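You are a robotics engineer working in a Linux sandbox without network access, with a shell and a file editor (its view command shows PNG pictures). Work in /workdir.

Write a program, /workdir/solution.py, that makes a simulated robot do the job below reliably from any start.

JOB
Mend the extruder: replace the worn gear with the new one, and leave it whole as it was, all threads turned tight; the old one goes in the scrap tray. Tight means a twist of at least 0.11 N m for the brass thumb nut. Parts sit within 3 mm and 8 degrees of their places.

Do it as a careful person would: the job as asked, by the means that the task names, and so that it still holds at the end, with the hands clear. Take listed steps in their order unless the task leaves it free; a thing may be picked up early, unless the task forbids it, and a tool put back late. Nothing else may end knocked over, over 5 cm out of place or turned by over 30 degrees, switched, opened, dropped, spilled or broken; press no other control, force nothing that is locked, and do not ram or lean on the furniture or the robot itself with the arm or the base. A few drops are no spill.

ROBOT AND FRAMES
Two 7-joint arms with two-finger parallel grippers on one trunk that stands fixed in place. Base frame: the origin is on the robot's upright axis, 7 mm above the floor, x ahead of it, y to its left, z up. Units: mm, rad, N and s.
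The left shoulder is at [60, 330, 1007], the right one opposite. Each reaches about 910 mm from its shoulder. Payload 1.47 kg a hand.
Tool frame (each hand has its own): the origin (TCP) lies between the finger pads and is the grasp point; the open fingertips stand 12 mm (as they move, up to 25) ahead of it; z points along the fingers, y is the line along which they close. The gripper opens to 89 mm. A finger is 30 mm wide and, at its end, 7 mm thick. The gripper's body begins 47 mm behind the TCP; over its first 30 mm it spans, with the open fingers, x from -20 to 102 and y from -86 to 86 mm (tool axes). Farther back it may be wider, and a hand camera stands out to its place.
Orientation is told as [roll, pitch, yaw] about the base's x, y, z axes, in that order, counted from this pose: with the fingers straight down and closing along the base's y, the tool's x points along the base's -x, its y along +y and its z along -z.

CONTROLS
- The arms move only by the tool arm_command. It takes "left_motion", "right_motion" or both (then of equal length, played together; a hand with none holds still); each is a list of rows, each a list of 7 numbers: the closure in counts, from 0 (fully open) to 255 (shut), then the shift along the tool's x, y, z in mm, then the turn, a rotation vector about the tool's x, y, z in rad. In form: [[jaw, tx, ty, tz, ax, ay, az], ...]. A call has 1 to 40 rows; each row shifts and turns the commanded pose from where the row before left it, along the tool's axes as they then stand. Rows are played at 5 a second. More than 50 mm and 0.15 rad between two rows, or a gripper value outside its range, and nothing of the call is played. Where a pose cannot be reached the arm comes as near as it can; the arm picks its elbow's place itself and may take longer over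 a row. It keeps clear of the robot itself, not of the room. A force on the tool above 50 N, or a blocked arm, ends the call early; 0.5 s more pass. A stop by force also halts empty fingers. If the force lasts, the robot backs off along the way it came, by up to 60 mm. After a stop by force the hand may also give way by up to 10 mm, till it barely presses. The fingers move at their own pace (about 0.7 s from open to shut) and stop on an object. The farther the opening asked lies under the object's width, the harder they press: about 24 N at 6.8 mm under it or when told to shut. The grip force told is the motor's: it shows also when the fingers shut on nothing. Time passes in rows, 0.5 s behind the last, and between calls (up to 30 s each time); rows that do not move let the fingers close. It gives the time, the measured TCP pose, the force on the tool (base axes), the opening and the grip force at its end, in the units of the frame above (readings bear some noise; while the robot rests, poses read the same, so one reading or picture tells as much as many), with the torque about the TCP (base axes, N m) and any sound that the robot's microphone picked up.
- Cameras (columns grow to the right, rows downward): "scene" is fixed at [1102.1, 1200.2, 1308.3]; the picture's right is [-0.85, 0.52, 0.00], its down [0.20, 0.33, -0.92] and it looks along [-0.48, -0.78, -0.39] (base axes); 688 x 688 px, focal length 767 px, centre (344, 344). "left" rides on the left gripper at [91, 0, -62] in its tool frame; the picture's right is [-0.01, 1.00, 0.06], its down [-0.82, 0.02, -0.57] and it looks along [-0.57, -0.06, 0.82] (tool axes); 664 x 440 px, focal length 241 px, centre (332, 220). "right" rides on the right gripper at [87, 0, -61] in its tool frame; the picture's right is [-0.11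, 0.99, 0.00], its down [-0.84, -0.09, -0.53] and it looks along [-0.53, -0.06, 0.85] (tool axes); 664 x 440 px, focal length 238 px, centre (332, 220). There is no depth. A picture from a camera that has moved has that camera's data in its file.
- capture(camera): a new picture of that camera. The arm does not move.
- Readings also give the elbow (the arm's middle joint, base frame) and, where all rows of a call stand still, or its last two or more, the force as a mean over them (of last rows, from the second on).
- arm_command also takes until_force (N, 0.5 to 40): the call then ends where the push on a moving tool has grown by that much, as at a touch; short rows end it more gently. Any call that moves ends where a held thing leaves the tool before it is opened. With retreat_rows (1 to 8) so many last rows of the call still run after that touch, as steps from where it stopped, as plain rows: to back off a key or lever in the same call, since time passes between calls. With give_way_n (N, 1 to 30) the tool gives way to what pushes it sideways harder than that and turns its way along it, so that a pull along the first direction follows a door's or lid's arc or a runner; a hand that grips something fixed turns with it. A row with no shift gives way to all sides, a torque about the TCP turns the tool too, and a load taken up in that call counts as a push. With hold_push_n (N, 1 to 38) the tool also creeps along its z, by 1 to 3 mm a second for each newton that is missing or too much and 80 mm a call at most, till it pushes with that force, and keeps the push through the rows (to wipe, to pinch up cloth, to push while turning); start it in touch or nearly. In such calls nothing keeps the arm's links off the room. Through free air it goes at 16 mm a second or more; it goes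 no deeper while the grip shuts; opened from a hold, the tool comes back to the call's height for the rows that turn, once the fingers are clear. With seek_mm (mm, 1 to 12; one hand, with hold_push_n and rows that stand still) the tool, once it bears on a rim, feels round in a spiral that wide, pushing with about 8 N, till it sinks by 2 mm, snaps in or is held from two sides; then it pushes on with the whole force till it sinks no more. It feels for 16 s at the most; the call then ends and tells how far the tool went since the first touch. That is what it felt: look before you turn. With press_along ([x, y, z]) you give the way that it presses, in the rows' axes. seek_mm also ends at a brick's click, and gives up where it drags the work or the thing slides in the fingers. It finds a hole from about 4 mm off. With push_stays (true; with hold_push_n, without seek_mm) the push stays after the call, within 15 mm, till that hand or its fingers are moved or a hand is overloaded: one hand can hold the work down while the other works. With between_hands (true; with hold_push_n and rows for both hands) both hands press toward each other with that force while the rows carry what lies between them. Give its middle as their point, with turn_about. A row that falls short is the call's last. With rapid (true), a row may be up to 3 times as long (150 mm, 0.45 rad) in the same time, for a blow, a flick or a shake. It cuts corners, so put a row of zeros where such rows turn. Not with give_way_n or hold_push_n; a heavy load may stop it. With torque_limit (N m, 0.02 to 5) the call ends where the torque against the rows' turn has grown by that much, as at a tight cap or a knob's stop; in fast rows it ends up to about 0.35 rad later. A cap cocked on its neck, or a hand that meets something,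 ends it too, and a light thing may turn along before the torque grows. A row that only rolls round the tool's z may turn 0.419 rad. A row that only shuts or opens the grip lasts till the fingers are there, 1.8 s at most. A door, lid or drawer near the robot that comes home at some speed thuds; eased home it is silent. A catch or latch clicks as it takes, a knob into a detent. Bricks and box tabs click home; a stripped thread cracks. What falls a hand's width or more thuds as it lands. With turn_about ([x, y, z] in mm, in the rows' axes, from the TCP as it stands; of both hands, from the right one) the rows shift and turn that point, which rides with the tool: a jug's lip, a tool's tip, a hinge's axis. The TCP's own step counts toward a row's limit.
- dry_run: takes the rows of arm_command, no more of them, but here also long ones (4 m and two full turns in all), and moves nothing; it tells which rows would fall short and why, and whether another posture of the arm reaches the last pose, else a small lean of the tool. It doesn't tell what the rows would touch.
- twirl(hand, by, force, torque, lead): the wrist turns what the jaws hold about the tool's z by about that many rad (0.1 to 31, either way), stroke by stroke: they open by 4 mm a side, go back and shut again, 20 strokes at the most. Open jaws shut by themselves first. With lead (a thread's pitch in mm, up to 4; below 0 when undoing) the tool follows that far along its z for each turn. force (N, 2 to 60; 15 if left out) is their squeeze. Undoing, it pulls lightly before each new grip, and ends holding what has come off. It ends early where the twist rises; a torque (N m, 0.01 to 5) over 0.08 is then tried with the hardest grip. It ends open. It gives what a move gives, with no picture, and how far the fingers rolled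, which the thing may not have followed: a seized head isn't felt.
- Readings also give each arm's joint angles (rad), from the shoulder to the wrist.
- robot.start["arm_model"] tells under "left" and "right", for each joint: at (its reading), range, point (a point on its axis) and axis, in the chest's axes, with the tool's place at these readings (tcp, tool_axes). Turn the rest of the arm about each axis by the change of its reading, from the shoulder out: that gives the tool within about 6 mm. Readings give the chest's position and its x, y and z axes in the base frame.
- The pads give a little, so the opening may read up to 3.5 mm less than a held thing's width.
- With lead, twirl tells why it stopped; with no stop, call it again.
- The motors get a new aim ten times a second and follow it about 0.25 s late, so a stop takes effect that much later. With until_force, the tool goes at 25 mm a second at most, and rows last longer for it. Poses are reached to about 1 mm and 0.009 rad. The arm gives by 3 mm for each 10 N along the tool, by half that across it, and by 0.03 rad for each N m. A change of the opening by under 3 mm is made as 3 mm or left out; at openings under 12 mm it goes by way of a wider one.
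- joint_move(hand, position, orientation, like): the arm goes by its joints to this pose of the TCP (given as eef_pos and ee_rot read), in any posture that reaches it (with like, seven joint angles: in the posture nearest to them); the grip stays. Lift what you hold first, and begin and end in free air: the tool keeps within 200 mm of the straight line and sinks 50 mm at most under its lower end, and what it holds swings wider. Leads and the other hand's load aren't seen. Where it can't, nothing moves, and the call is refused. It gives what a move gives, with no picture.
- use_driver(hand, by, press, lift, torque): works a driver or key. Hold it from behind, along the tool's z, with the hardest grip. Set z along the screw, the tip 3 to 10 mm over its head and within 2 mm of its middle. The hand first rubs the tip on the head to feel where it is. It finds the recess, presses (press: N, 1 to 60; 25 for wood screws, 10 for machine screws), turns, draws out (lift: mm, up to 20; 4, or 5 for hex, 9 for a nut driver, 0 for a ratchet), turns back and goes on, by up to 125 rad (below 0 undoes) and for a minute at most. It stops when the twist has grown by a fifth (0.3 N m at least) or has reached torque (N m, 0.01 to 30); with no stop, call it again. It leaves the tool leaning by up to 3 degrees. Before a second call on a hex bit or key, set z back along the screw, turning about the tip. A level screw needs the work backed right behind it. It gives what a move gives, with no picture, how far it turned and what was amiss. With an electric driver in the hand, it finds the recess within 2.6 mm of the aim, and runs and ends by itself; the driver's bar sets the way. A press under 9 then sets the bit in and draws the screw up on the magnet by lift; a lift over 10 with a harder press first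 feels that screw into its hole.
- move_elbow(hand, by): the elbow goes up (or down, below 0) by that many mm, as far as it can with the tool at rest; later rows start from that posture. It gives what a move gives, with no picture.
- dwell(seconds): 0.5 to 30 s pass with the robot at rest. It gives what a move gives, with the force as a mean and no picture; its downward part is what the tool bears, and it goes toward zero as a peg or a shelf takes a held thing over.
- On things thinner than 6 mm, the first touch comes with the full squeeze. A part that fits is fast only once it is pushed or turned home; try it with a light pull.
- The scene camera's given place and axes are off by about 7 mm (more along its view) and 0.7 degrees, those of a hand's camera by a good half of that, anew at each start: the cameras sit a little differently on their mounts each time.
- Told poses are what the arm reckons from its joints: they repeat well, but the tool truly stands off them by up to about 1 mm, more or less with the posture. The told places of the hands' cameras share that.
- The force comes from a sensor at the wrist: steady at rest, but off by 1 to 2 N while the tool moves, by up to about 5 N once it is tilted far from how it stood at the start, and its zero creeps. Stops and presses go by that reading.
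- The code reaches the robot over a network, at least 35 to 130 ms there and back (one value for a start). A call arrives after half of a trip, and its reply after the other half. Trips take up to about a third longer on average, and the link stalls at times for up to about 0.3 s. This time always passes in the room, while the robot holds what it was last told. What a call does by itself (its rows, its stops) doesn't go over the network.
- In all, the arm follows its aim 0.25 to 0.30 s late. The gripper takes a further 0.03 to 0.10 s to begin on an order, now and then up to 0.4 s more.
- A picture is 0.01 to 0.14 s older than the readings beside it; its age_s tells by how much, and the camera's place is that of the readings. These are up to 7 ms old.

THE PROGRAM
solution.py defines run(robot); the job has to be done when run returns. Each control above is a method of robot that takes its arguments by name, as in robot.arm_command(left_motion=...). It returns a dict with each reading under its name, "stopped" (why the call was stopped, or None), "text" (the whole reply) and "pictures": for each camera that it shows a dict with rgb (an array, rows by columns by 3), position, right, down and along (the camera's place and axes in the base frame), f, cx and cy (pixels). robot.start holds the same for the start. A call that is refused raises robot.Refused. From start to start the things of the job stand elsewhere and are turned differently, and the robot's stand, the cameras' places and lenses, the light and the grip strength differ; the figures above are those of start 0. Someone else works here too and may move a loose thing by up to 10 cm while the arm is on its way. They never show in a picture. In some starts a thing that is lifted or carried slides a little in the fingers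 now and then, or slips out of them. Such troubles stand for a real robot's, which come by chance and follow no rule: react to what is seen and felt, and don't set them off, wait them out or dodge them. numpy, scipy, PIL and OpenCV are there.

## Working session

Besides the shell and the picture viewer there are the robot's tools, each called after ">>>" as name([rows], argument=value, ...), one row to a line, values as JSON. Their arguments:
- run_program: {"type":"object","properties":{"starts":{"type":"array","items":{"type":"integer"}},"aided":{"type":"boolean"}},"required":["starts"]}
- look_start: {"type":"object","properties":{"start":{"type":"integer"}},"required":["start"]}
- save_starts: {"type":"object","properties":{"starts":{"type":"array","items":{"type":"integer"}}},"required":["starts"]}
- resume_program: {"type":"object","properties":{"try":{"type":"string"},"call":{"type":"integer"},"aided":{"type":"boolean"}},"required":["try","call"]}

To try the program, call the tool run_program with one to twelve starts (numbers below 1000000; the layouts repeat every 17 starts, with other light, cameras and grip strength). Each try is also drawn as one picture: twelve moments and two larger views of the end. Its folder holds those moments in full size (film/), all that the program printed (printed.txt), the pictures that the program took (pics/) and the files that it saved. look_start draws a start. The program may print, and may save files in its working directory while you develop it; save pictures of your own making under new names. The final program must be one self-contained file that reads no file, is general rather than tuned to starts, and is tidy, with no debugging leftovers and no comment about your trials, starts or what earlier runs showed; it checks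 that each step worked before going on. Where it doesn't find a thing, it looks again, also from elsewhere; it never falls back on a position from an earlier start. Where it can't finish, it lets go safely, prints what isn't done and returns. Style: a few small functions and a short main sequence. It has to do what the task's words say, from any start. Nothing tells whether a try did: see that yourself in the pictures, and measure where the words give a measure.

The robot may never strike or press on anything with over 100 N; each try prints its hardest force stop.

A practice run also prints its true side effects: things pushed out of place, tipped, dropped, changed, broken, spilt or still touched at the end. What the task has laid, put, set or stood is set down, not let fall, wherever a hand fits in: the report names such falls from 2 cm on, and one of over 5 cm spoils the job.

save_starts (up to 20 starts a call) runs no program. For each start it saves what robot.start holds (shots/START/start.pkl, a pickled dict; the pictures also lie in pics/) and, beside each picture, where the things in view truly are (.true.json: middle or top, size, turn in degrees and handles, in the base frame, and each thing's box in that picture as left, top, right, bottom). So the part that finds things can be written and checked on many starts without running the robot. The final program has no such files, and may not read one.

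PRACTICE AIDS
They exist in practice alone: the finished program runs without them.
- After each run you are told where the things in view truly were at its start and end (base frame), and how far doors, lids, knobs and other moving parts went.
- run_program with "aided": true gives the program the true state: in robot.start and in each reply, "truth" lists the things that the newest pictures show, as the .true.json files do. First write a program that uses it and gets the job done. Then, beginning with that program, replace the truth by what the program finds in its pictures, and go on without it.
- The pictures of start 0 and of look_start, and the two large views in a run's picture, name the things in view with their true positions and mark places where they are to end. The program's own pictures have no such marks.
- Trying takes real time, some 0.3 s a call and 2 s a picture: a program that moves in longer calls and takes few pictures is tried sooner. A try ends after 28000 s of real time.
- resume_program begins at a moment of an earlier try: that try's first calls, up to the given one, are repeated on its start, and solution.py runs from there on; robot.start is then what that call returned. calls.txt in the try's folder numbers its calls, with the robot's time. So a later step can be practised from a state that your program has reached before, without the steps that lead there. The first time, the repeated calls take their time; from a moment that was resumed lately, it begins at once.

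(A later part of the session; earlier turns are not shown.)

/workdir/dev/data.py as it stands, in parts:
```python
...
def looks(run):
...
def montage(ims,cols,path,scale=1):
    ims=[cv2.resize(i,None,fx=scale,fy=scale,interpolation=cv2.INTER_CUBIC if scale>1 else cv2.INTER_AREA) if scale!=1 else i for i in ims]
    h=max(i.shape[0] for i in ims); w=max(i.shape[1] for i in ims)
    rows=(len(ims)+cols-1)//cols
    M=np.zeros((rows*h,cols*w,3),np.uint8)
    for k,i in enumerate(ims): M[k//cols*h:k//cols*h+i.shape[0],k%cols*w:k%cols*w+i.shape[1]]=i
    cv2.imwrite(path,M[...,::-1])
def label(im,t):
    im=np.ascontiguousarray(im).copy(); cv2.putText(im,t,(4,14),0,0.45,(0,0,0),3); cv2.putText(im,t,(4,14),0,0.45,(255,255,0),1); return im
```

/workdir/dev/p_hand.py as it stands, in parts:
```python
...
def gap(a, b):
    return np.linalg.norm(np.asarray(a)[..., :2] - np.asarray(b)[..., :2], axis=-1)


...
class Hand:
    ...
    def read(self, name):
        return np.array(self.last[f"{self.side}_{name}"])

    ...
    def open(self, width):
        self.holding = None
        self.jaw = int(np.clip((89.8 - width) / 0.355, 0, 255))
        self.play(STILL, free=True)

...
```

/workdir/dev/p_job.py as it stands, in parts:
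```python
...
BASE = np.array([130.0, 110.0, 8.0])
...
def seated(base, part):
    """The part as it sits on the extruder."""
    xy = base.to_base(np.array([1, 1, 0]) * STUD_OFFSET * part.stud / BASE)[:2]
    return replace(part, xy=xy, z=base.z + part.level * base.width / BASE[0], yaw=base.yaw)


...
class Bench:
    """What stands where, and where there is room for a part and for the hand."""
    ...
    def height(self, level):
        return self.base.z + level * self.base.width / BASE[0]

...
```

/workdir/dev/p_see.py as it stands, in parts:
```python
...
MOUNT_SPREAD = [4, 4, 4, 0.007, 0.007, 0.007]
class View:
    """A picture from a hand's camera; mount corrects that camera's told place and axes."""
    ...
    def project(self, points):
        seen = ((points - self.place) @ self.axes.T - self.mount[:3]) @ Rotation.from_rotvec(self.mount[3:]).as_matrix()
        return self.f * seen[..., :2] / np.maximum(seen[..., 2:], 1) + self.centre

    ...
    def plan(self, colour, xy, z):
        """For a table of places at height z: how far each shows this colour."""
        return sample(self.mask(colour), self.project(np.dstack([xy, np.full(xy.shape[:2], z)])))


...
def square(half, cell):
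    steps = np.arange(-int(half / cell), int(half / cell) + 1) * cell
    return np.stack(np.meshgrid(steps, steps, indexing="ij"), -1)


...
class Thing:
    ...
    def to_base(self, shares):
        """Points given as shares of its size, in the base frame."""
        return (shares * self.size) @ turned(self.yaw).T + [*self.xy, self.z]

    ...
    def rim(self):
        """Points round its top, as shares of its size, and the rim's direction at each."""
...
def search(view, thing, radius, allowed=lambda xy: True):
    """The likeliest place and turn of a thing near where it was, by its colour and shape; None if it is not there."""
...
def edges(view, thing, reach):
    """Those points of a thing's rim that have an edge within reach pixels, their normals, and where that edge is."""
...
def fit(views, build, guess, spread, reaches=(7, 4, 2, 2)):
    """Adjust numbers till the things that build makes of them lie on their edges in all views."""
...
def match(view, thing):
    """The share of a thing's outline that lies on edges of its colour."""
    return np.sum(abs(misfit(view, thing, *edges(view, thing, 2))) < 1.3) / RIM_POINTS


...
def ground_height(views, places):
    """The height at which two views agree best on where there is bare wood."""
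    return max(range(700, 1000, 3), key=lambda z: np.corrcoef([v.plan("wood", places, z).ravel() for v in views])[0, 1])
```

```bash
cd /workdir; cat dev/p_job.py
```

```text
# ---------------------------------------------------------------- the work and the bench

BASE = np.array([130.0, 110.0, 8.0])
STUD_OFFSET, STUD_TOP, NUT_TOP, PITCH = 19.0, 107.0, 113.2, 0.7
TRAY_FLOOR, TRAY_WALL = 3.5, 6.5
TIGHT = 0.16
CELL = 4.0
GRID = np.stack(np.meshgrid(np.arange(300, 950, CELL), np.arange(-600, 700, CELL), indexing="ij"), -1)


@dataclass(eq=False)
class Part(Thing):
    level: float = 0.0  # its foot over the bench when fitted, for an extruder of nominal size
    stud: int = 0  # +1 or -1 for a nut
    hang: float = 2.5  # its foot under the fingertips when held
    twist: float = 0.0  # its yaw less the hand's when held
    fitted: bool = True
    barred: list = field(default_factory=list)  # yaws at which the fingers did not get down to it

    @property
    def opening(self):
        return self.width + (11 if self.round else 18)

    def grip_height(self, foot):
        return foot + self.hang + tip_length(self.width)


def make_part(name, colour, width, height, **more):
    return Part(name, colour, np.array([width, width, height], float), width < 30, **more)


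def seated(base, part):
    """The part as it sits on the extruder."""
    xy = base.to_base(np.array([1, 1, 0]) * STUD_OFFSET * part.stud / BASE)[:2]
    return replace(part, xy=xy, z=base.z + part.level * base.width / BASE[0], yaw=base.yaw)


def lookup(table, xy):
    return ndimage.map_coordinates(table, np.moveaxis((xy - GRID[0, 0]) / CELL, -1, 0), order=1, mode="nearest")


class Bench:
    """What stands where, and where there is room for a part and for the hand."""

    def __init__(self):
        self.nuts = [make_part("thumb nut", "brass", 17.3, 13.2, level=100, stud=stud, hang=3) for stud in (1, -1)]
        self.plates = [
            make_part("fan", "grey", 50, 11, level=89, twist=PI / 2),
            make_part("cooler", "grey", 50, 12, level=77, hang=2),
            make_part("cover", "orange", 50, 17, level=60, twist=PI / 2, hang=4),
        ]
        self.hub = make_part("hub", "white", 17.7, 0.1, level=99.8)
        self.worn = make_part("worn gear", "dark", 15, 15.3, level=60, hang=4)
        self.new = make_part("new gear", "brass", 15, 15.3, level=60, hang=4, fitted=False)
        self.parts = self.nuts + self.plates + [self.worn, self.new]
        self.base = Thing("extruder", "grey", BASE, False)
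        # A tray is known by its rim.
        self.spares = make_part("spares tray", "green", 95, 0.1, level=14)
        self.scrap = make_part("scrap tray", "red", 120, 0.1, level=28)
        self.trays = [self.spares, self.scrap]
        self.bare = np.zeros(GRID.shape[:2], bool)

    def height(self, level):
        return self.base.z + level * self.base.width / BASE[0]

    @property
    def high(self):
        """The TCP's height at which a held part clears the extruder."""
        return self.height(NUT_TOP) + 47

    def tray_at(self, xy):
        return next((tray for tray in self.trays if tray.outside(xy) < 0), None)

    def floor(self, xy):
        if self.tray_at(xy):
            return self.base.z + TRAY_FLOOR
        return self.base.top if self.base.outside(xy) < 0 else self.base.z

    def note_bare(self, view):
        near = gap(GRID, view.place) < 1.8 * (view.place[2] - self.base.z)
        self.bare |= near & (view.plan("wood", GRID, self.base.z) > 0.5)

    def loose(self, but):
        return [part for part in self.parts if not part.fitted and part is not but and part.xy is not None]

    def rooms(self, part):
        """Tables of how far each place lies from anything at all, from tall things, and from the bench's edge."""
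        bare = ndimage.binary_opening(ndimage.binary_closing(self.bare, iterations=2), iterations=3)
        columns = np.flatnonzero(bare.any(0))
        slope, first = stats.siegelslopes(bare.argmax(0)[columns], columns)
        off_bench = np.arange(len(bare))[:, None] < first + slope * np.arange(bare.shape[1]) + 3
        known = np.min([thing.outside(GRID) for thing in [self.base, *self.trays, *self.loose(part)]], axis=0)
        clutter = ~bare & ~off_bench & (known > 12)
        bulky = ndimage.binary_opening(clutter, np.ones((11, 11)))
        low, tall, edge = (ndimage.distance_transform_edt(~mask) * CELL for mask in (clutter, bulky, off_bench))
        stack = replace(self.base, size=np.array([60, 80, 1]))
        return np.minimum(low, known), np.minimum(tall, stack.outside(GRID)), edge

    @staticmethod
    def clearance(low, tall, xy, yaw, opening):
        """How far the fingers and the gripper's body stay from things, with the hand down at xy."""
        ahead, aside = heading(yaw), heading(yaw + PI / 2)
        fingers = [(low, x, y * (opening / 2 + 8)) for x in (-15, 0, 15) for y in (-1, -0.6, 0.6, 1)]
        body = [(tall, x, y * (60 + opening / 3)) for x in (-40, 0, 40) for y in np.linspace(-1, 1, 5)]
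        camera = [(tall, x, y) for x in (-80, -120) for y in (-45, 0, 45)]
        return np.min([lookup(room, xy + x * ahead + y * aside) for room, x, y in fingers + body + camera], axis=0)

    def free_spot(self, part, hands):
        """A place on bare bench that these hands reach, and the first hand's yaw there."""
        low, tall, edge = self.rooms(part)
        free = (low > 0.7 * part.width + 6) & (edge > 0.7 * part.width + 20)
        free &= np.all([hand.spare(GRID, self.high) > 0 for hand in hands], axis=0)
        free[::2] = free[:, ::2] = False
        if not free.any():
            raise Failed(f"there is no room for the {part.name}")
        xy = GRID[free][:, None]
        yaws = [hand.facing(xy, np.linspace(INWARD + 0.2, OUTWARD - 0.2, 9)) for hand in hands]
        rooms = [np.minimum(self.clearance(low, tall, xy, yaw, part.opening), 22) for yaw in yaws]
        score = np.max(rooms, axis=2).min(0) + np.minimum(edge[free], 90) / 15 - gap(xy[:, 0], self.base.xy) / 40
        best = np.argmax(score + np.minimum(low[free], 50) / 8)
        return xy[best, 0], yaws[0][best, rooms[0][best].argmax()]

    def best_grip(self, hand, part):
        """The hand's yaw for taking a loose part, and how far it has to stand off its middle along the pads."""
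        low, tall, _ = self.rooms(part)
        if self.tray_at(part.xy):
            low = -self.tray_at(part.xy).outside(GRID) - TRAY_WALL
        turn = np.arange(-PI, PI, PI / 24 if part.round else PI / 2)
        turn, shift = (table.ravel() for table in np.meshgrid(turn, [0, -5, 5, -9, 9]))
        yaw = part.yaw - part.twist + turn
        wrist = hand.wrist(part.xy, yaw)
        room = self.clearance(low, tall, part.xy + shift[:, None] * heading(yaw), yaw, part.opening)
        score = 3 * np.minimum(room, 2) + 0.1 * np.minimum(room, 15) - 0.4 * abs(shift) - (wrist > OUTWARD)
        score -= 0.1 * abs(wrist - INWARD) if part.round else 1.5 * abs(turn)
        score -= 99 * sum(abs(wrap(yaw - barred, PI)) < 0.6 for barred in part.barred[-2:])
        best = np.argmax(np.where(abs(wrist) < WRIST_LIMIT, score, -np.inf))
        return yaw[best], shift[best]

    def see(self, view, thing, radius):
        """Bring a tray's or a loose part's place up to date; False if the view does not show it."""
        if thing in self.trays:
            return find(view, thing, radius, stretch=0.05)
        for tray in self.trays:
            if gap(tray.xy, view.place) < 170:
                self.see(view, tray, 110)
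        others = self.loose(thing)
        for _ in range(2):
            if not find(view, thing, radius, lambda xy: np.all([other.outside(xy) > 3 for other in others], axis=0)):
                return False
            thing.z, radius = self.floor(thing.xy), 15
        return True


# ---------------------------------------------------------------- the steps

PARK_HEIGHT = 1170
LOOKOUTS = [(420, 200), (440, -100), (400, 60), (340, 300)]


class Job:
    def __init__(self, robot):
        self.left, self.right, self.bench = Hand(robot, "left"), Hand(robot, "right"), Bench()
        self.working, self.views = self.left, []

    def rise(self, hand):
        """Come up to where the hand clears the extruder."""
        high = self.bench.high
        if hand.pos[2] < high - 5:
            if hand.spare(hand.aim, high) < -1:
                hand.go([*hand.aim[:2], max(hand.aim[2], high - 60)])
            hand.go(hand.within_reach(hand.aim, high))

    def park(self, hand):
        self.rise(hand)
        hand.go(hand.within_reach([min(hand.aim[0], 400), hand.aim[1]], PARK_HEIGHT))
        xy = hand.shoulder[:2] * [1, 1.25] + [300, 0]
        hand.go([*xy, PARK_HEIGHT], hand.facing(xy, RIGHTWARD))

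    def over(self, hand, xy, yaw, extra=0):
        """Bring a hand high over a place, with the other hand out of the way."""
        if hand is not self.working:
            self.park(self.working)
            self.working = hand
            way_in = hand.within_reach([400, xy[1]], PARK_HEIGHT)
            hand.go(way_in, hand.facing(way_in, RIGHTWARD))
        self.rise(hand)
        hand.go(hand.within_reach(xy, self.bench.high + extra), yaw)

    def hand_for(self, xy):
        """The left hand if it reaches down there, else whichever is nearer to reaching."""
        return max((self.left, self.right), key=lambda hand: min(0, hand.spare(xy, self.bench.high - 55)))

    def find_extruder(self):
        """Look over the bench: its rough height is where two views agree, the extruder is grey under orange."""
        hand, base = self.left, self.bench.base
        for xy in LOOKOUTS:
            hand.go(hand.within_reach(xy, PARK_HEIGHT - 20), hand.facing(xy, INWARD))
            self.views.append(hand.look())
            if len(self.views) < 2:
                continue
            base.xy, base.z = np.array([600.0, 200.0]), ground_height(self.views[:2], square(250, 4) + [600, 50])
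            for view in self.views:
                def under_cover(xy):
                    orange = view.plan("orange", xy, self.bench.height(70))
                    return (cv2.blur(orange, (25, 25)) > 0.03) & (hand.spare(xy, self.bench.high) > -40)
                rough = search(view, base, 400, under_cover)
                if rough:
                    base.xy, base.yaw = rough.xy, rough.yaw
                    return
        raise Failed("the extruder is nowhere to be seen")

    def measure_extruder(self):
        """Fit the extruder's place and size, and how the left camera truly sits, to looks from all round."""
        hand, bench, base = self.left, self.bench, self.bench.base
        hand.open(89)
        views, places = [], []
        for wrist, extra in ((INWARD, 80), (INWARD, 0), (RIGHTWARD, 0), (OUTWARD, 0)):
            self.over(hand, base.xy - extra / 2 * heading(hand.bearing(base.xy)), hand.facing(base.xy, wrist), extra)
            views.append(hand.look())
            rough = search(views[-1], base, 120) or base
            base.xy, base.yaw = rough.xy, rough.yaw
            places.append(rough.xy)

        def build(numbers):
            hand.mount[:] = numbers[5:]
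            plate = replace(base, xy=numbers[:2], z=numbers[2], yaw=numbers[3], size=numbers[4] * BASE)
            marks = [replace(seated(plate, mark), size=numbers[4] * mark.size) for mark in [bench.hub, *bench.nuts]]
            return [plate, *marks]

        spread = [20, 20, 30, 0.5, 0.05, *MOUNT_SPREAD]
        guess = [*(places[1] + places[3]) / 2, base.z, base.yaw, 0.97, *np.zeros(6)]
        (plate,) = fit(views, lambda numbers: build(numbers)[:1], guess, spread, (16, 10, 6, 3))
        guess = [*plate.xy, plate.z, plate.yaw, plate.width / BASE[0], *np.zeros(6)]
        things = fit(views + self.views, build, guess, spread, (12, 8, 5, 3, 2))
        if min(np.mean([match(view, thing) for thing in things]) for view in views) < 0.55:
            hand.mount[:] = 0
            raise Again("the looks at the extruder do not agree")
        bench.base = things[0]
        self.views += views
        for part in [bench.hub, *bench.parts]:
            part.size = part.size * bench.base.width / BASE[0]

    def see_extruder(self, yaw):
        """Look at the extruder from above, note where it stands now, and return the view."""
        hand, base = self.left, self.bench.base
        for look_yaw, extra in ((yaw, 0), (hand.facing(base.xy, INWARD), 80), (hand.facing(base.xy, OUTWARD), 80)):
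            self.over(hand, base.xy, look_yaw, extra)
            view, before = hand.look(), base.xy
            self.bench.note_bare(view)
            if find(view, base, 120):
                if extra or gap(before, base.xy) > 20:
                    raise Again("the extruder has been moved")
                return view
        raise Failed("the extruder is nowhere to be seen")

    def touch_nut(self, nut):
        """How far a nut's top is felt to lie over where a tight nut's should."""
        hand, xy = self.left, seated(self.bench.base, nut).xy
        self.rise(hand)
        hand.shut()
        hand.go([*xy, self.bench.high - 5], exact=True)
        top = self.bench.height(NUT_TOP) + tip_length(0)
        if not hand.feel(top - 25, 3):
            raise Again("the thumb nut was not felt")
        return hand.pos[2] - top

    def feel_height(self):
        """Correct the heights as seen by a touch."""
        hand, bench = self.left, self.bench
        off = self.touch_nut(max(bench.nuts, key=lambda nut: hand.spare(seated(bench.base, nut).xy, bench.high)))
        self.see_extruder(hand.facing(bench.base.xy, OUTWARD))
        bench.base.z += off
        hand.mount[:3] += self.views[0].axes @ (off * UP)
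        for view in self.views:
            bench.note_bare(view)

    def find_trays(self):
        bench = self.bench
        for tray in bench.trays:
            tray.xy, tray.z = np.array([600.0, 0.0]), bench.base.z + tray.level
            if not any(bench.see(view, tray, 400) for view in self.views[1::-1] + self.views[2:]):
                self.locate(self.left, tray)
        bench.new.xy, bench.new.z = bench.spares.xy, bench.floor(bench.spares.xy)

    def draw_nearer(self):
        """Slide the extruder a little toward the arm if a nut is out of reach."""
        hand, bench = self.left, self.bench
        short = -min(hand.spare(seated(bench.base, nut).xy, bench.high) for nut in bench.nuts)
        if short > 0:
            self.straddle(bench.plates[-1])
            hand.shut()
            hand.move(hand.aim - min(short + 5, 35) * turned(hand.bearing(bench.base.xy))[:, 0], step=3)
            bench.base.xy = hand.pos[:2]
            hand.open(bench.plates[-1].opening)

    def straddle(self, part, wrist=INWARD, raised=0):
        """Put the left hand's open fingers round a part that sits on the extruder."""
        hand, bench = self.left, self.bench

        def yaw():
            if part.stud:
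                return hand.facing(seated(bench.base, part).xy, wrist)
            middle = hand.facing(bench.base.xy, RIGHTWARD)
            return middle + wrap(bench.base.yaw - part.twist - middle, PI)

        self.rise(hand)
        hand.open(70)
        view = self.see_extruder(yaw())
        seat = seated(bench.base, part)
        seat.z += raised
        if part.stud:
            find(view, seat, 4)
        hand.open(part.opening)
        hand.go([*seat.xy, bench.high - 10], yaw(), exact=True)
        hand.lower(part.grip_height(seat.z))

    def take_off(self, part):
        hand = self.left
        self.straddle(part)
        if abs(hand.shut() - part.width) > 3.5:
            raise Again(f"the fingers missed the {part.name}")
        if part.stud:
            stops = (hand.twirl(by=-31, lead=-PITCH, torque=0.6, force=20) for _ in range(5))
            if not any("come off" in stop for stop in stops):
                raise Again("the thumb nut did not come off")
        hand.holding, part.twist = part, self.bench.base.yaw - hand.yaw
        if hand.feel(part.grip_height(self.bench.height(STUD_TOP) + 6), 10):
            hand.open(part.opening)
            raise Again(f"the {part.name} is stuck")
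        part.fitted = False

    def locate(self, hand, thing, yaw=None):
        """Find a tray or a loose part: from over where it was, then from higher up and from other sides."""
        looks = [(yaw, 0, 120)] * (yaw is not None)
        looks += [(hand.facing(thing.xy, wrist), 90, 300) for wrist in (INWARD, RIGHTWARD, OUTWARD)]
        for look_yaw, extra, radius in looks:
            self.over(hand, thing.xy, look_yaw, extra)
            if self.bench.see(hand.look(), thing, radius):
                return
        raise Failed(f"the {thing.name} is nowhere to be seen")

    def aim_camera(self, hand, part):
        """Looks from opposite sides err in opposite ways: half their difference is how far the camera is off."""
        places = []
        for wrist in (OUTWARD, INWARD):
            self.over(hand, part.xy, hand.facing(part.xy, wrist))
            view = hand.look()
            if self.bench.see(view, part, 25):
                places.append(part.xy)
        if len(places) < 2:
            raise Again(f"the {part.name} was lost from sight")
        hand.mount[:3] = view.axes[:, :2] @ (places[0] - places[1]) / 2
        self.bench.see(view, part, 25)

    def pick(self, hand, part):
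        """Grip a loose part by its middle; one that stands too close to something is first slid clear."""
        bench = self.bench
        if not hand.mount.any():
            self.aim_camera(hand, part)
        yaw, shift = bench.best_grip(hand, part)
        twist, z = part.yaw - yaw, part.grip_height(part.z)
        self.over(hand, part.xy, yaw)
        hand.open(part.opening)
        hand.go([*part.xy, bench.high - (55 if hand.spare(part.xy, bench.high) < 0 else 0)])
        hand.lower(z + 40)
        if not bench.see(hand.look(), part, 10):
            raise Again(f"the {part.name} is no longer there")
        hand.go([*(part.xy + shift * heading(yaw)), z + 32], yaw if part.round else part.yaw - twist, exact=True)
        cramped = hand.feel(z, 3) or shift != 0
        if hand.pos[2] - tip_length(part.width) > part.top - 2:
            part.barred.append(yaw)
            raise Again(f"the fingers did not get down to the {part.name}")
        before = part.xy
        if not cramped and find(hand.look(), part, 30) and gap(before, part.xy) > 4:
            raise Again(f"the {part.name} has been moved")
        if abs(hand.shut() - part.width) > 3.5:
            raise Again(f"the fingers missed the {part.name}")
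        hand.holding, part.twist, part.barred = part, twist, []
        if cramped:
            tray = bench.tray_at(part.xy)
            hand.go(hand.aim + 3 * UP)
            xy = tray.xy if tray else hand.aim[:2] + 20 * np.sign(shift) * heading(yaw)
            hand.move([*xy, hand.aim[2]], step=4, until_force=4)
            hand.feel(z, 3)
            hand.open(part.opening)
            raise Again(f"the {part.name} had to be slid clear")

    def set_down(self, hand, part, xy, yaw):
        floor = self.bench.floor(xy)
        self.over(hand, xy, yaw)
        hand.go([*xy, self.bench.high - (55 if hand.spare(xy, self.bench.high) < 0 else 0)])
        hand.feel(part.grip_height(floor) - 6, 3)
        if hand.pos[2] > part.grip_height(floor) + 12:
            self.bench.bare[gap(GRID, xy) < 25] = False
            raise Again(f"the place for the {part.name} is not free")
        part.z, part.yaw = floor, hand.yaw + part.twist
        hand.open(part.opening)
        self.rise(hand)

    def get(self, hand, part):
        """End with the part in this hand; what only the other hand reaches is passed on by way of the bench."""
        if part.fitted:
            self.take_off(part)
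        elif not self.working.holding:
            taker = hand if hand.spare(part.xy, self.bench.high - 55) > 0 else self.hand_for(part.xy)
            self.rise(taker)
            taker.open(70)
            self.locate(taker, part, self.bench.best_grip(taker, part)[0])
            if taker.spare(part.xy, self.bench.high - 55) < 0:
                raise Again(f"the {part.name} is out of the {taker.side} hand's reach")
            self.pick(taker, part)
        if self.working is not hand:
            self.set_down(self.working, part, *self.bench.free_spot(part, [self.working, hand]))
            self.get(hand, part)

    def lay_aside(self, part):
        self.get(self.left, part)
        self.set_down(self.left, part, *self.bench.free_spot(part, [self.left]))

    def scrap(self, part):
        tray = self.bench.scrap
        hand = self.hand_for(tray.xy)
        self.get(hand, part)
        self.locate(hand, tray, hand.facing(tray.xy, INWARD))
        xy = hand.within_reach(tray.xy, self.bench.high - 55)[:2]
        self.set_down(hand, part, xy, self.bench.best_grip(hand, replace(part, xy=xy))[0])
        self.locate(hand, part, hand.yaw)
        if self.bench.tray_at(part.xy) is not tray:
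            raise Again(f"the {part.name} is not in the scrap tray")

    def put_on(self, part):
        hand, bench = self.left, self.bench
        self.get(hand, part)
        if part.round:
            middle = hand.facing(bench.base.xy, RIGHTWARD)
            yaw = hand.facing(bench.base.xy, OUTWARD) if part.stud else middle + wrap(bench.base.yaw - middle, PI)
            part.twist = bench.base.yaw - yaw
        self.see_extruder(bench.base.yaw - part.twist)
        seat = seated(bench.base, part)
        z = part.grip_height(seat.z)
        hand.go([*seat.xy, part.grip_height(bench.height(STUD_TOP) + 14)], seat.yaw - part.twist, exact=True)
        met = hand.feel(z - 5)
        if hand.pos[2] > z + 5.3:
            hand.play(STILL * 3, hold_push_n=8, seek_mm=6)
        elif met and not part.stud:
            hand.play(STILL * 3, hold_push_n=8)
        if not met or hand.pos[2] > z + 11 or (part.stud and not self.start_thread()):
            self.rise(hand)
            self.lay_aside(part)
            raise Again(f"the {part.name} did not go on")
        hand.open(part.opening)
        part.fitted = True
        hand.feel(part.grip_height(bench.height(STUD_TOP) + 14), 10)

    def start_thread(self):
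        """Give the held nut half a turn on its stud; True if it then stands a light pull."""
        hand = self.left
        hand.play([[0, 0, 0, 0, 0, 0.3]] * 10, hold_push_n=4)
        start = hand.pos
        hand.feel(start[2] + 8, 8)
        caught = hand.pos[2] < start[2] + 3.5
        if caught:
            hand.move(start + 0.5 * UP)
        return caught

    def tighten(self, nut):
        self.straddle(nut, OUTWARD, 3.5)
        stops = (self.left.twirl(by=31, lead=PITCH, torque=TIGHT) for _ in range(4))
        if not any("torque asked for" in stop for stop in stops):
            raise Again("the thumb nut did not come tight")
        if self.touch_nut(nut) > 2:
            raise Again("the thumb nut stopped short of its seat")

    def attempt(self, step, *parts):
        for _ in range(8):
            try:
                return step(*parts)
            except Again as trouble:
                print(f"Trying again: {trouble}.")
                if not self.working.holding and self.working.jaw == 255:
                    self.working.open(self.working.read("width") + 10)
        raise Failed("it went amiss too often")


def run(robot):
    job = Job(robot)
    bench = job.bench
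    job.park(job.right)
    steps = [(step,) for step in (job.find_extruder, job.measure_extruder, job.feel_height, job.find_trays, job.draw_nearer)]
    steps += [(job.lay_aside, part) for part in bench.nuts + bench.plates]
    steps += [(job.scrap, bench.worn)]
    steps += [(job.put_on, part) for part in [bench.new, *bench.plates[::-1], *bench.nuts]]
    steps += [(job.tighten, nut) for nut in bench.nuts]
    for step in steps:
        job.attempt(*step)
    job.park(job.working)
```

```bash
cd /workdir; cat dev/p_log.py dev/data.py; for d in runs/014_*; do echo == $d; cat $d/trace.txt | head -40; done
```

```text
# ---- dev only
import pickle, time, functools, builtins
class _Spy:
    def __init__(s, robot):
        s.r=robot; s.start=robot.start; s.Refused=robot.Refused; s.log=[]; s.n=0; s.last=robot.start
        s.log.append(('start',{},s.small(robot.start)))
    def small(s,r):
        r=dict(r); r['pictures']={c:dict(p,rgb=cv2.imencode('.png',p['rgb'],[cv2.IMWRITE_PNG_COMPRESSION,1])[1].tobytes()) for c,p in r.get('pictures',{}).items()}
        if 'truth' in r: r['truth']=[t for t in r['truth'] if any(w in t['name'] for w in ('gear','extruder','cool','nut','tray'))]
        return r
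    def __getattr__(s, name):
        f=getattr(s.r,name)
        def call(**k):
            r=f(**k); s.n+=1; s.last=r
            s.log.append((name,k,s.small(r)))
            if name=='capture': s.log.append(('print',{},'LOOK '+'/'.join(_ST)))
            for key in r:
                if not key.startswith(('left_','right_','chest','clock','stopped','pictures','truth','text','taken','strokes','fingers rolled','left joints','right joints')): print('  KEY',key,r[key])
            st=r.get('stopped')
            if st and 'changed by as much' not in st: print('  STOP',st[:150])
            if name=='twirl': print('  twirl',r.get('fingers rolled'),r['left_eef_pos'])
            return r
        return call
    def save(s):
        for n,k,r in s.log:
            if isinstance(r,dict):
                for p in r.get('pictures',{}).values(): p['rgb']=cv2.imencode('.webp',cv2.imdecode(np.frombuffer(p['rgb'],np.uint8),1),[cv2.IMWRITE_WEBP_QUALITY,101])[1].tobytes()
        pickle.dump(s.log,open('log.pkl','wb'))
_ST=[]
def _trace(cls,name,show=True):
    f=getattr(cls,name)
    @functools.wraps(f)
    def g(self,*a,**k):
        tag=name+''.join(':'+(x.name if hasattr(x,'name') else x.side) for x in a if hasattr(x,'name') or hasattr(x,'side'))
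        _ST.append(tag)
        if show: _say('>',tag)
        try:
            r=f(self,*a,**k)
            if isinstance(r,(float,bool,np.bool_,tuple)): _say('<',tag,*(r if isinstance(r,tuple) else [r]))
            return r
        finally: _ST.pop()
    setattr(cls,name,g)
for _n in [n for n in vars(Job) if not n.startswith('_') and n not in('rise','over','hand_for','attempt','park')]: _trace(Job,_n,_n not in('get','see_extruder','straddle'))
for _n in ('free_spot','best_grip'): _trace(Bench,_n,False)
_TN={'thumb nut':'brass thumb nut','fan':'cooling fan','hub':'cooling fan','cooler':'finned cooler','cover':'gear cover'}
_find=find
def find(view,thing,*a,**k):
    ok=_find(view,thing,*a,**k)
    T=[t for t in SPY.last.get('truth',[]) if t['name']==_TN.get(thing.name,thing.name) and 'centre' in t]
    e=''
    if T:
        t=min(T,key=lambda t:gap(t['centre'],thing.xy)); e='err %s dz %.1f yaw %.1f tilt %s'%((thing.xy-t['centre'][:2]).round(1),thing.z-t['foot_top_z'][0],0 if thing.round else np.degrees(wrap(thing.yaw-np.radians(t['yaw']),thing.symmetry)),t['tilt'])
    _say('   find',thing.name,ok,thing.xy.round(1),'w %.1f m %.2f'%(thing.width,match(view,thing)),e)
    return ok
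_feel=Hand.feel
def feel(self,z,*a,**k):
    r=_feel(self,z,*a,**k)
    if r: _say('   met',round(self.pos[2]-z,1),'short of aim')
    return r
Hand.feel=feel
def _say(*a,loud=False):
    m=' '.join(str(np.round(x,2)) if isinstance(x,(np.ndarray,float)) else str(x) for x in a)
    SPY.log.append(('print',{},m)); _OUT.write('[%d] %s\n'%(SPY.n,m)); _OUT.flush()
    if loud and not m.startswith('  '): builtins.print('[%d]'%SPY.n,m)
_run=run
def run(robot):
    global SPY,_OUT
    SPY=_Spy(robot); _OUT=open('trace.txt','w')
    globals()['print']=lambda *a:_say(*a,loud=True)
    try: _run(SPY)
    except Exception as e:
        import traceback; _say(traceback.format_exc()); builtins.print('[%d] EXC'%SPY.n,repr(e))
    finally: SPY.save()
import pickle, numpy as np, cv2, glob
def load(run):
    L=pickle.load(open(f'/workdir/runs/{run}/log.pkl','rb'))
    for name,k,r in L:
        if isinstance(r,dict):
            for p in r.get('pictures',{}).values():
                if isinstance(p['rgb'],bytes): p['rgb']=cv2.imdecode(np.frombuffer(p['rgb'],np.uint8),1)
    return L
def looks(run):
    L=load(run); out=[]; last=L[0][2]; n=0
    for i,(name,k,r) in enumerate(L):
        if name not in('print','start'): n+=1
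        if name=='capture':
            tag=L[i+1][2][5:] if i+1<len(L) and L[i+1][0]=='print' else ''
            s=k['camera']
            out.append(dict(n=n,tag=tag,side=s,pic=r['pictures'][s],truth=r.get('truth'),last=last))
        elif name!='print': last=r
    return L[0][2],out
def montage(ims,cols,path,scale=1):
    ims=[cv2.resize(i,None,fx=scale,fy=scale,interpolation=cv2.INTER_CUBIC if scale>1 else cv2.INTER_AREA) if scale!=1 else i for i in ims]
    h=max(i.shape[0] for i in ims); w=max(i.shape[1] for i in ims)
    rows=(len(ims)+cols-1)//cols
    M=np.zeros((rows*h,cols*w,3),np.uint8)
    for k,i in enumerate(ims): M[k//cols*h:k//cols*h+i.shape[0],k%cols*w:k%cols*w+i.shape[1]]=i
    cv2.imwrite(path,M[...,::-1])
def label(im,t):
    im=np.ascontiguousarray(im).copy(); cv2.putText(im,t,(4,14),0,0.45,(0,0,0),3); cv2.putText(im,t,(4,14),0,0.45,(255,255,0),1); return im
== runs/014_start0
[2] > find_extruder
[9] > measure_extruder
[22] > feel_height
[22] > touch_nut:thumb nut
[26]    met 16.1 short of aim
[26] < touch_nut:thumb nut -8.89
[30]    find extruder True [623.  396.8] w 129.9 m 0.69 err [-0.   0.8] dz 9.8 yaw 0.3 tilt 0
[30] > find_trays
[30]    find spares tray True [625.7 -79.6] w 95.5 m 0.83 
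[30]    find scrap tray True [604.3  82.8] w 123.0 m 0.80 err [-11.7  -7.2] dz 28.9 yaw 0.1 tilt 0
[30] > draw_nearer
== runs/014_start10
[2] > find_extruder
[8] > measure_extruder
[21] > feel_height
[21] > touch_nut:thumb nut
[25]    met 25.7 short of aim
[25] < touch_nut:thumb nut 0.72
[29]    find extruder True [501.6 281.5] w 126.9 m 0.70 err [-0.4  1.5] dz -0.6 yaw 0.3 tilt 0
[29] > find_trays
[29]    find spares tray True [ 613.1 -201.4] w 97.1 m 0.95 
[29]    find scrap tray True [566.7 -23.2] w 115.0 m 0.78 err [-8.3 -0.2] dz 28.1 yaw 0.2 tilt 0
[29] > draw_nearer
== runs/014_start11
[2] > find_extruder
[8] > measure_extruder
[21] > feel_height
[21] > touch_nut:thumb nut
[24]    met 30.7 short of aim
[24] < touch_nut:thumb nut 5.68
[28]    find extruder True [641.5 342.5] w 124.4 m 0.69 err [-0.5  0.5] dz -5.5 yaw 0.3 tilt 0
[28] > find_trays
[28]    find spares tray True [664.3 126.6] w 94.3 m 0.72 err [-10.7  -2.4] dz 14.2 yaw 0.7 tilt 0
[28]    find scrap tray True [687.1 -38.7] w 131.0 m 0.80 
[28] > draw_nearer
== runs/014_start12
[2] > find_extruder
[8] > measure_extruder
[21] > feel_height
[21] > touch_nut:thumb nut
[24]    met 25.9 short of aim
[24] < touch_nut:thumb nut 0.91
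[28]    find extruder True [621.3  70.8] w 123.1 m 0.69 err [0.3 1.8] dz -0.1 yaw -0.6 tilt 0
[28] > find_trays
[28]    find spares tray True [ 623.3 -226.6] w 100.3 m 0.95 err [-3.7  4.4] dz 14.8 yaw 0.1 tilt 0
[28]    find scrap tray True [616.6 -89.7] w 111.7 m 0.70 err [-14.4   0.3] dz 28.8 yaw -0.2 tilt 0
[28] > draw_nearer
== runs/014_start2
[2] > find_extruder
[8] > measure_extruder
[21] > feel_height
[21] > touch_nut:thumb nut
[24]    met 20.4 short of aim
[24] < touch_nut:thumb nut -4.59
[28]    find extruder True [700.3 186.5] w 127.7 m 0.72 err [-0.7  0.5] dz 3.6 yaw -0.1 tilt 0
[28] > find_trays
[28]    find spares tray True [ 634.6 -215.4] w 96.6 m 0.94 
[28]    find scrap tray True [648.4 -62.9] w 124.2 m 0.68 err [-9.6 -9.9] dz 27.0 yaw 0.1 tilt 0
[28] > draw_nearer
[32]    find extruder True [701.4 186.5] w 127.7 m 0.72 err [0.4 0.5] dz -1.0 yaw 0.3 tilt 0
== runs/014_start5
[2] > find_extruder
[8] > measure_extruder
[21] Trying again: the looks at the extruder do not agree.
[21] > measure_extruder
[34] Trying again: the looks at the extruder do not agree.
[34] > measure_extruder
[47] Trying again: the looks at the extruder do not agree.
[47] > measure_extruder
[60] Trying again: the looks at the extruder do not agree.
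[60] > measure_extruder
[73] Trying again: the looks at the extruder do not agree.
[73] > measure_extruder
[86] Trying again: the looks at the extruder do not agree.
[86] > measure_extruder
[99] Trying again: the looks at the extruder do not agree.
[99] > measure_extruder
[112] Trying again: the looks at the extruder do not agree.
[112] Traceback (most recent call last):
  File "solution.py", line 925, in run
    try: _run(SPY)
         ~~~~^^^^^
  File "solution.py", line 852, in run
    job.attempt(*step)
    ~~~~~~~~~~~^^^^^^^
  File "solution.py", line 839, in attempt
    raise Failed("it went amiss too often")
<run_path>.Failed: it went amiss too often

== runs/014_start6
[2] > find_extruder
[8] > measure_extruder
[21] Trying again: the looks at the extruder do not agree.
[21] > measure_extruder
[34] > feel_height
[34] > touch_nut:thumb nut
[39]    met 23.2 short of aim
[39] < touch_nut:thumb nut -1.78
[43]    find extruder True [576.7 132.1] w 123.4 m 0.73 err [0.7 0.1] dz 0.5 yaw 0.1 tilt 0
[43] > find_trays
[43]    find spares tray True [532.6 -67.2] w 92.4 m 0.74 err [-4.4 -1.2] dz 12.7 yaw 0.2 tilt 0
[43]    find scrap tray True [ 554.9 -219. ] w 124.7 m 0.72 
[43] > draw_nearer
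== runs/014_start7
[2] > find_extruder
[8] > measure_extruder
[21] > feel_height
[21] > touch_nut:thumb nut
[24]    met 28.6 short of aim
[24] < touch_nut:thumb nut 3.6
[28]    find extruder True [630. 171.] w 122.5 m 0.78 err [-0. -1.] dz -4.0 yaw -0.2 tilt 0
[28] > find_trays
[28]    find spares tray True [591.6 -66.8] w 97.4 m 0.92 err [-4.4  0.2] dz 14.6 yaw -0.1 tilt 0
[28]    find scrap tray True [ 544.2 -238.5] w 125.4 m 0.71 
[28] > draw_nearer
```

```bash
cd /workdir; cat dev/t2.py; cat > /tmp/v5.py <<'E'
import sys; sys.path.insert(0,'/workdir/dev')
from data import *
for run in ['014_start5','014_start6']:
    st,L=looks(run)
    montage([label(l['pic']['rgb'],f"{l['n']} {l['tag']}") for l in L[:6]],3,f'/workdir/out/{run}.png',0.8)
E
python3 /tmp/v5.py
```

```text
import sys,time; sys.path.insert(0,'/workdir/dev')
from data import *
exec(open('dev/p_hand.py').read()+open('dev/p_see.py').read())
def model(x,y,z,yaw,s,th=8.0,hub=17.5,hz=99.8,st=19.0,nw=17.8,nh=9.7,nz=113):
    base=Thing('base','grey',np.array([130,110,th])*s,False,np.array([x,y]),z,yaw)
    T=[base,Thing('hub','white',np.array([hub,hub,0.01])*s,True,base.xy,z+hz*s)]
    for k in(1,-1): T.append(Thing('nut','brass',np.array([nw,nw,nh])*s,True,base.to_base(np.array([k,k,0])*st*s/base.size)[:2],z+(nz-nh)*s))
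    return T
def draw(view,things,sc=2,crop=None):
    im=cv2.resize(view.rgb.astype(np.uint8),None,fx=sc,fy=sc,interpolation=cv2.INTER_CUBIC)
    for t in things:
        for p in view.project(t.to_base(t.rim()[0])): cv2.circle(im,tuple(((p+.5)*sc-.5).round().astype(int).tolist()),0,(255,0,0),-1)
        for p in edges(view,t,2)[2]: cv2.circle(im,tuple(((p+.5)*sc-.5).round().astype(int).tolist()),0,(0,255,0),-1)
    if crop:
        c=(view.project(things[0].to_base(np.array([0,0,crop[1]/things[0].size[2]])))*sc).astype(int); h=crop[0]*sc
        im=cv2.getRectSubPix(im,(2*h,2*h),(float(c[0])+.5,float(c[1])+.5))
    return im
def tr(k,name,near=None):
    T=[t for t in k['truth'] if t['name']==name and 'centre' in t]
    if near is not None: T.sort(key=lambda t:gap(t['centre'],near))
    return T[0] if T else None
RUNS=['012_start8','012_start19','013_start0','013_start1','013_start3','013_start4']
def calib(K,free=False):
    mount=np.zeros(6); V=[View(k['pic'],mount) for k in K[:5]]
    t=tr(K[2],'extruder'); z=t['foot_top_z'][0]
    b=model(t['centre'][0]+10,t['centre'][1]-8,z+4,0,0.96)[0]
    b=search(V[2],b,60)
    def build(n):
        mount[:]=n[5:11]; build.n=n; return model(*n[:5],*n[11:])
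    g=[*b.xy,z+4,b.yaw,.96,0,0,0,0,0,0]; sp=[20,20,20,.5,.1]+MOUNT_SPREAD
    if free: g+=[5,17.4,99.5,19.0,17.6,9.5]; sp+=[5]*6
    T=fit(V,build,g,sp,(12,8,5,3,2))
    n=build.n.copy()
    dz=z-T[0].z; mount[:3]+=V[2].axes@[0,0,dz]
    for q in T: q.z+=dz
    return V,T,n,t,mount
if __name__=='__main__':
    np.set_printoptions(precision=3,suppress=True,linewidth=200)
    ims=[]
    for run in RUNS:
        st,K=looks(run); t0=time.time()
        V,T,n,t,mount=calib(K,len(sys.argv)>1)
        print(run,round(search.best,2),'err',(n[:3]-[*t['centre'][:2],t['foot_top_z'][0]]).round(1),round(np.degrees(wrap(n[3]-np.radians(t['yaw']),PI)),1),'s',n[4].round(3),round(t['size'][0]/130,3),n[5:],round(time.time()-t0,1))
        print('   ',[[round(float(match(v,q)),2) for q in T] for v in V])
        ims+=[draw(V[i],T,2,(125,60)) for i in (3,4)]
    montage(ims[4:10],3,'out/a.png')
```

View /workdir/out/014_start5.png

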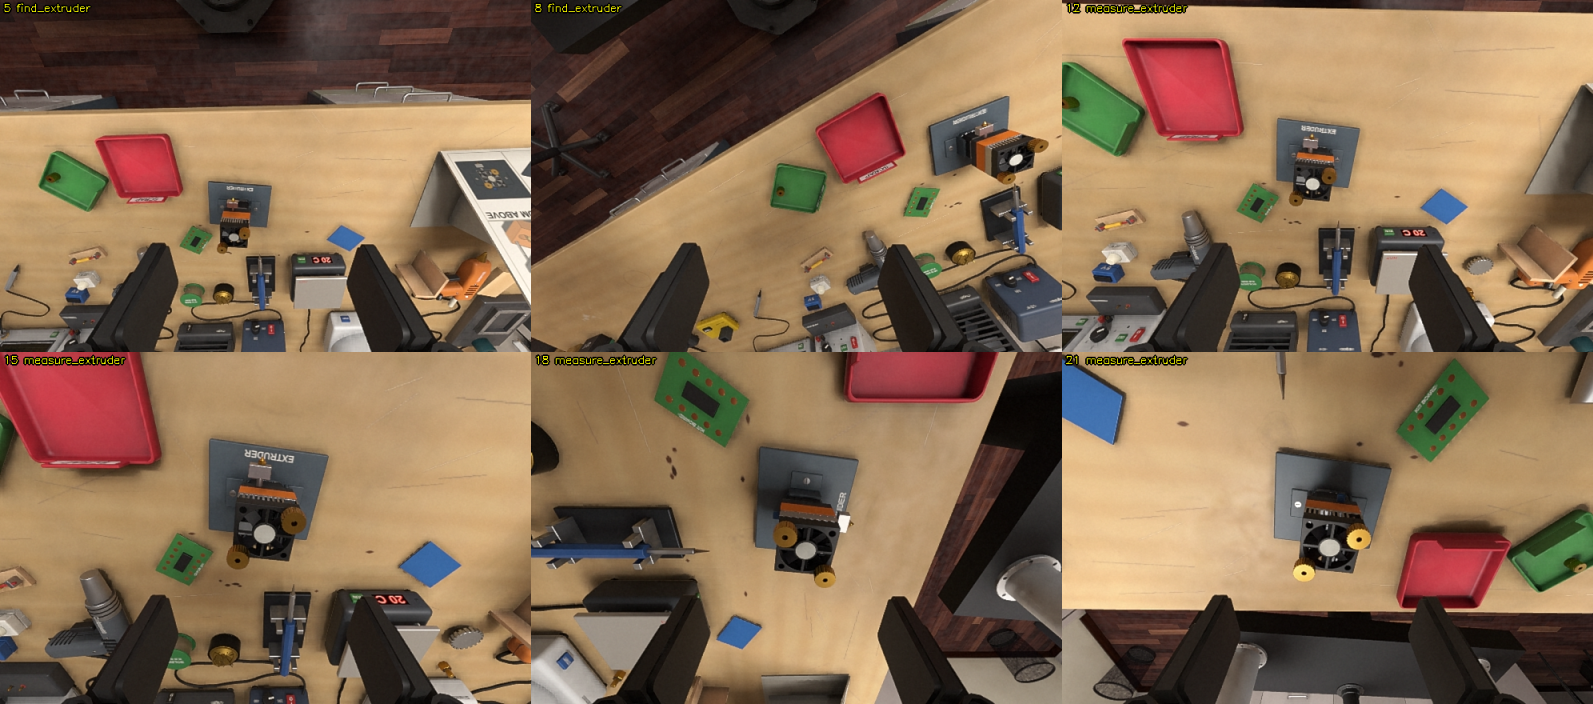

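```bash
cd /workdir; cat > dev/lib.py <<'E'
import sys,time; sys.path.insert(0,'/workdir/dev')
from data import *
exec(''.join(open(f'/workdir/dev/p_{n}.py').read() for n in ('hand','see','job')))
np.set_printoptions(precision=3,suppress=True,linewidth=200)
def draw(view,things,sc=2,crop=None):
    im=cv2.resize(view.rgb.astype(np.uint8),None,fx=sc,fy=sc,interpolation=cv2.INTER_CUBIC)
    for t in things:
        for p in view.project(t.to_base(t.rim()[0])): cv2.circle(im,tuple(((p+.5)*sc-.5).round().astype(int).tolist()),0,(255,0,0),-1)
        for p in edges(view,t,2)[2]: cv2.circle(im,tuple(((p+.5)*sc-.5).round().astype(int).tolist()),0,(0,255,0),-1)
    if crop:
        c=(view.project(np.array([*things[0].xy,things[0].z+crop[1]]))*sc).astype(int); h=crop[0]*sc
        im=cv2.getRectSubPix(im,(2*h,2*h),(float(c[0])+.5,float(c[1])+.5))
    return im
def tr(k,name,near=None):
    T=[t for t in k['truth'] or [] if t['name']==name and 'centre' in t]
    if near is not None: T.sort(key=lambda t:gap(t['centre'],near))
    return T[0] if T else None
E
cat > /tmp/v6.py <<'E'
exec(open('/workdir/dev/lib.py').read())
for run in ['014_start5','014_start6']:
    st,L=looks(run)
    mount=np.zeros(6); V=[View(l['pic'],mount) for l in L[:6]]
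    bench=Bench(); base=bench.base
    base.xy,base.z=np.array([600.,200]),ground_height(V[:2],square(250,4)+[600,50])
    def under(xy):
        return cv2.blur(V[0].plan('orange',xy,bench.height(70)),(25,25))>0.03
    r=search(V[0],base,400,under); print(run,base.z,r.xy,r.yaw)
    base.xy,base.yaw=r.xy,r.yaw
    places=[]
    for v in V[2:]:
        r=search(v,base,120) or base; base.xy,base.yaw=r.xy,r.yaw; places.append(r.xy); print(r.xy,r.yaw,search.best)
    def build(numbers):
        mount[:] = numbers[5:]
        plate = replace(base, xy=numbers[:2], z=numbers[2], yaw=numbers[3], size=numbers[4] * BASE)
        marks = [replace(seated(plate, mark), size=numbers[4] * mark.size) for mark in [bench.hub, *bench.nuts]]
        return [plate, *marks]
    spread = [20, 20, 30, 0.5, 0.05, *MOUNT_SPREAD]
    guess = [*(places[1] + places[3]) / 2, base.z, base.yaw, 0.97, *np.zeros(6)]
    (plate,) = fit(V[2:], lambda numbers: build(numbers)[:1], guess, spread, (16, 10, 6, 3))
    print(plate,mount)
    guess = [*plate.xy, plate.z, plate.yaw, plate.width / BASE[0], *np.zeros(6)]
    things = fit(V, build, guess, spread, (12, 8, 5, 3, 2))
    print(things[0],mount)
    print(np.array([[match(v,t) for t in things] for v in V]))
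    montage([draw(v,things,2,(125,60)) for v in V],3,f'out/{run}.png')
E
python3 /tmp/v6.py
```

```text
014_start5 871 [583.75  163.438] 1.54
[595.938 163.438] 3.1500000000000004 0.7227946162223816
[595.938 159.375] 6.23 0.741589077313741
[587.812 167.5  ] 7.840000000000001 0.6679780705745388
[575.625 171.562] 9.31 0.676463268702911
Thing(name='extruder', colour='grey', size=array([141.002, 119.309,   8.677]), round=False, xy=array([585.547, 163.651]), z=np.float64(865.0144651989924), yaw=np.float64(9.418720264787908)) [  5.598 -17.401  -9.598  -0.008  -0.003  -0.003]
Thing(name='extruder', colour='grey', size=array([141.873, 120.047,   8.731]), round=False, xy=array([576.026, 163.933]), z=np.float64(863.2788394086459), yaw=np.float64(9.40435690931969)) [-0.059 -3.162 -0.188 -0.024  0.005  0.018]
[[0.531 0.75  0.    0.   ]
 [0.479 0.01  0.021 0.   ]
 [0.396 0.344 0.    0.   ]
 [0.396 0.302 0.    0.   ]
 [0.208 0.021 0.    0.   ]
 [0.365 0.    0.    0.062]]
014_start6 868 [563.438 126.875] 1.8900000000000001
[575.625 130.938] 2.24 0.6913480386194454
[583.75 135.  ] 3.7100000000000004 0.7106154030058601
[579.688 135.   ] 5.32 0.7302169283231099
[567.5   126.875] 6.86 0.6488704907534341
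Thing(name='extruder', colour='grey', size=array([146.379, 123.859,   9.008]), round=False, xy=array([576.466, 132.022]), z=np.float64(857.5343738947545), yaw=np.float64(6.867283613730174)) [ -8.18  -13.302  -8.111  -0.      0.006  -0.007]
Thing(name='extruder', colour='grey', size=array([136.43 , 115.44 ,   8.396]), round=False, xy=array([576.584, 131.969]), z=np.float64(861.3996346011027), yaw=np.float64(6.863230431868945)) [ 4.217 14.585 10.995  0.045 -0.005 -0.03 ]
[[0.094 0.    0.    0.   ]
 [0.594 0.    0.    0.281]
 [0.24  0.083 0.    0.   ]
 [0.219 0.25  0.    0.   ]
 [0.302 0.292 0.    0.   ]
 [0.219 0.302 0.    0.   ]]
```

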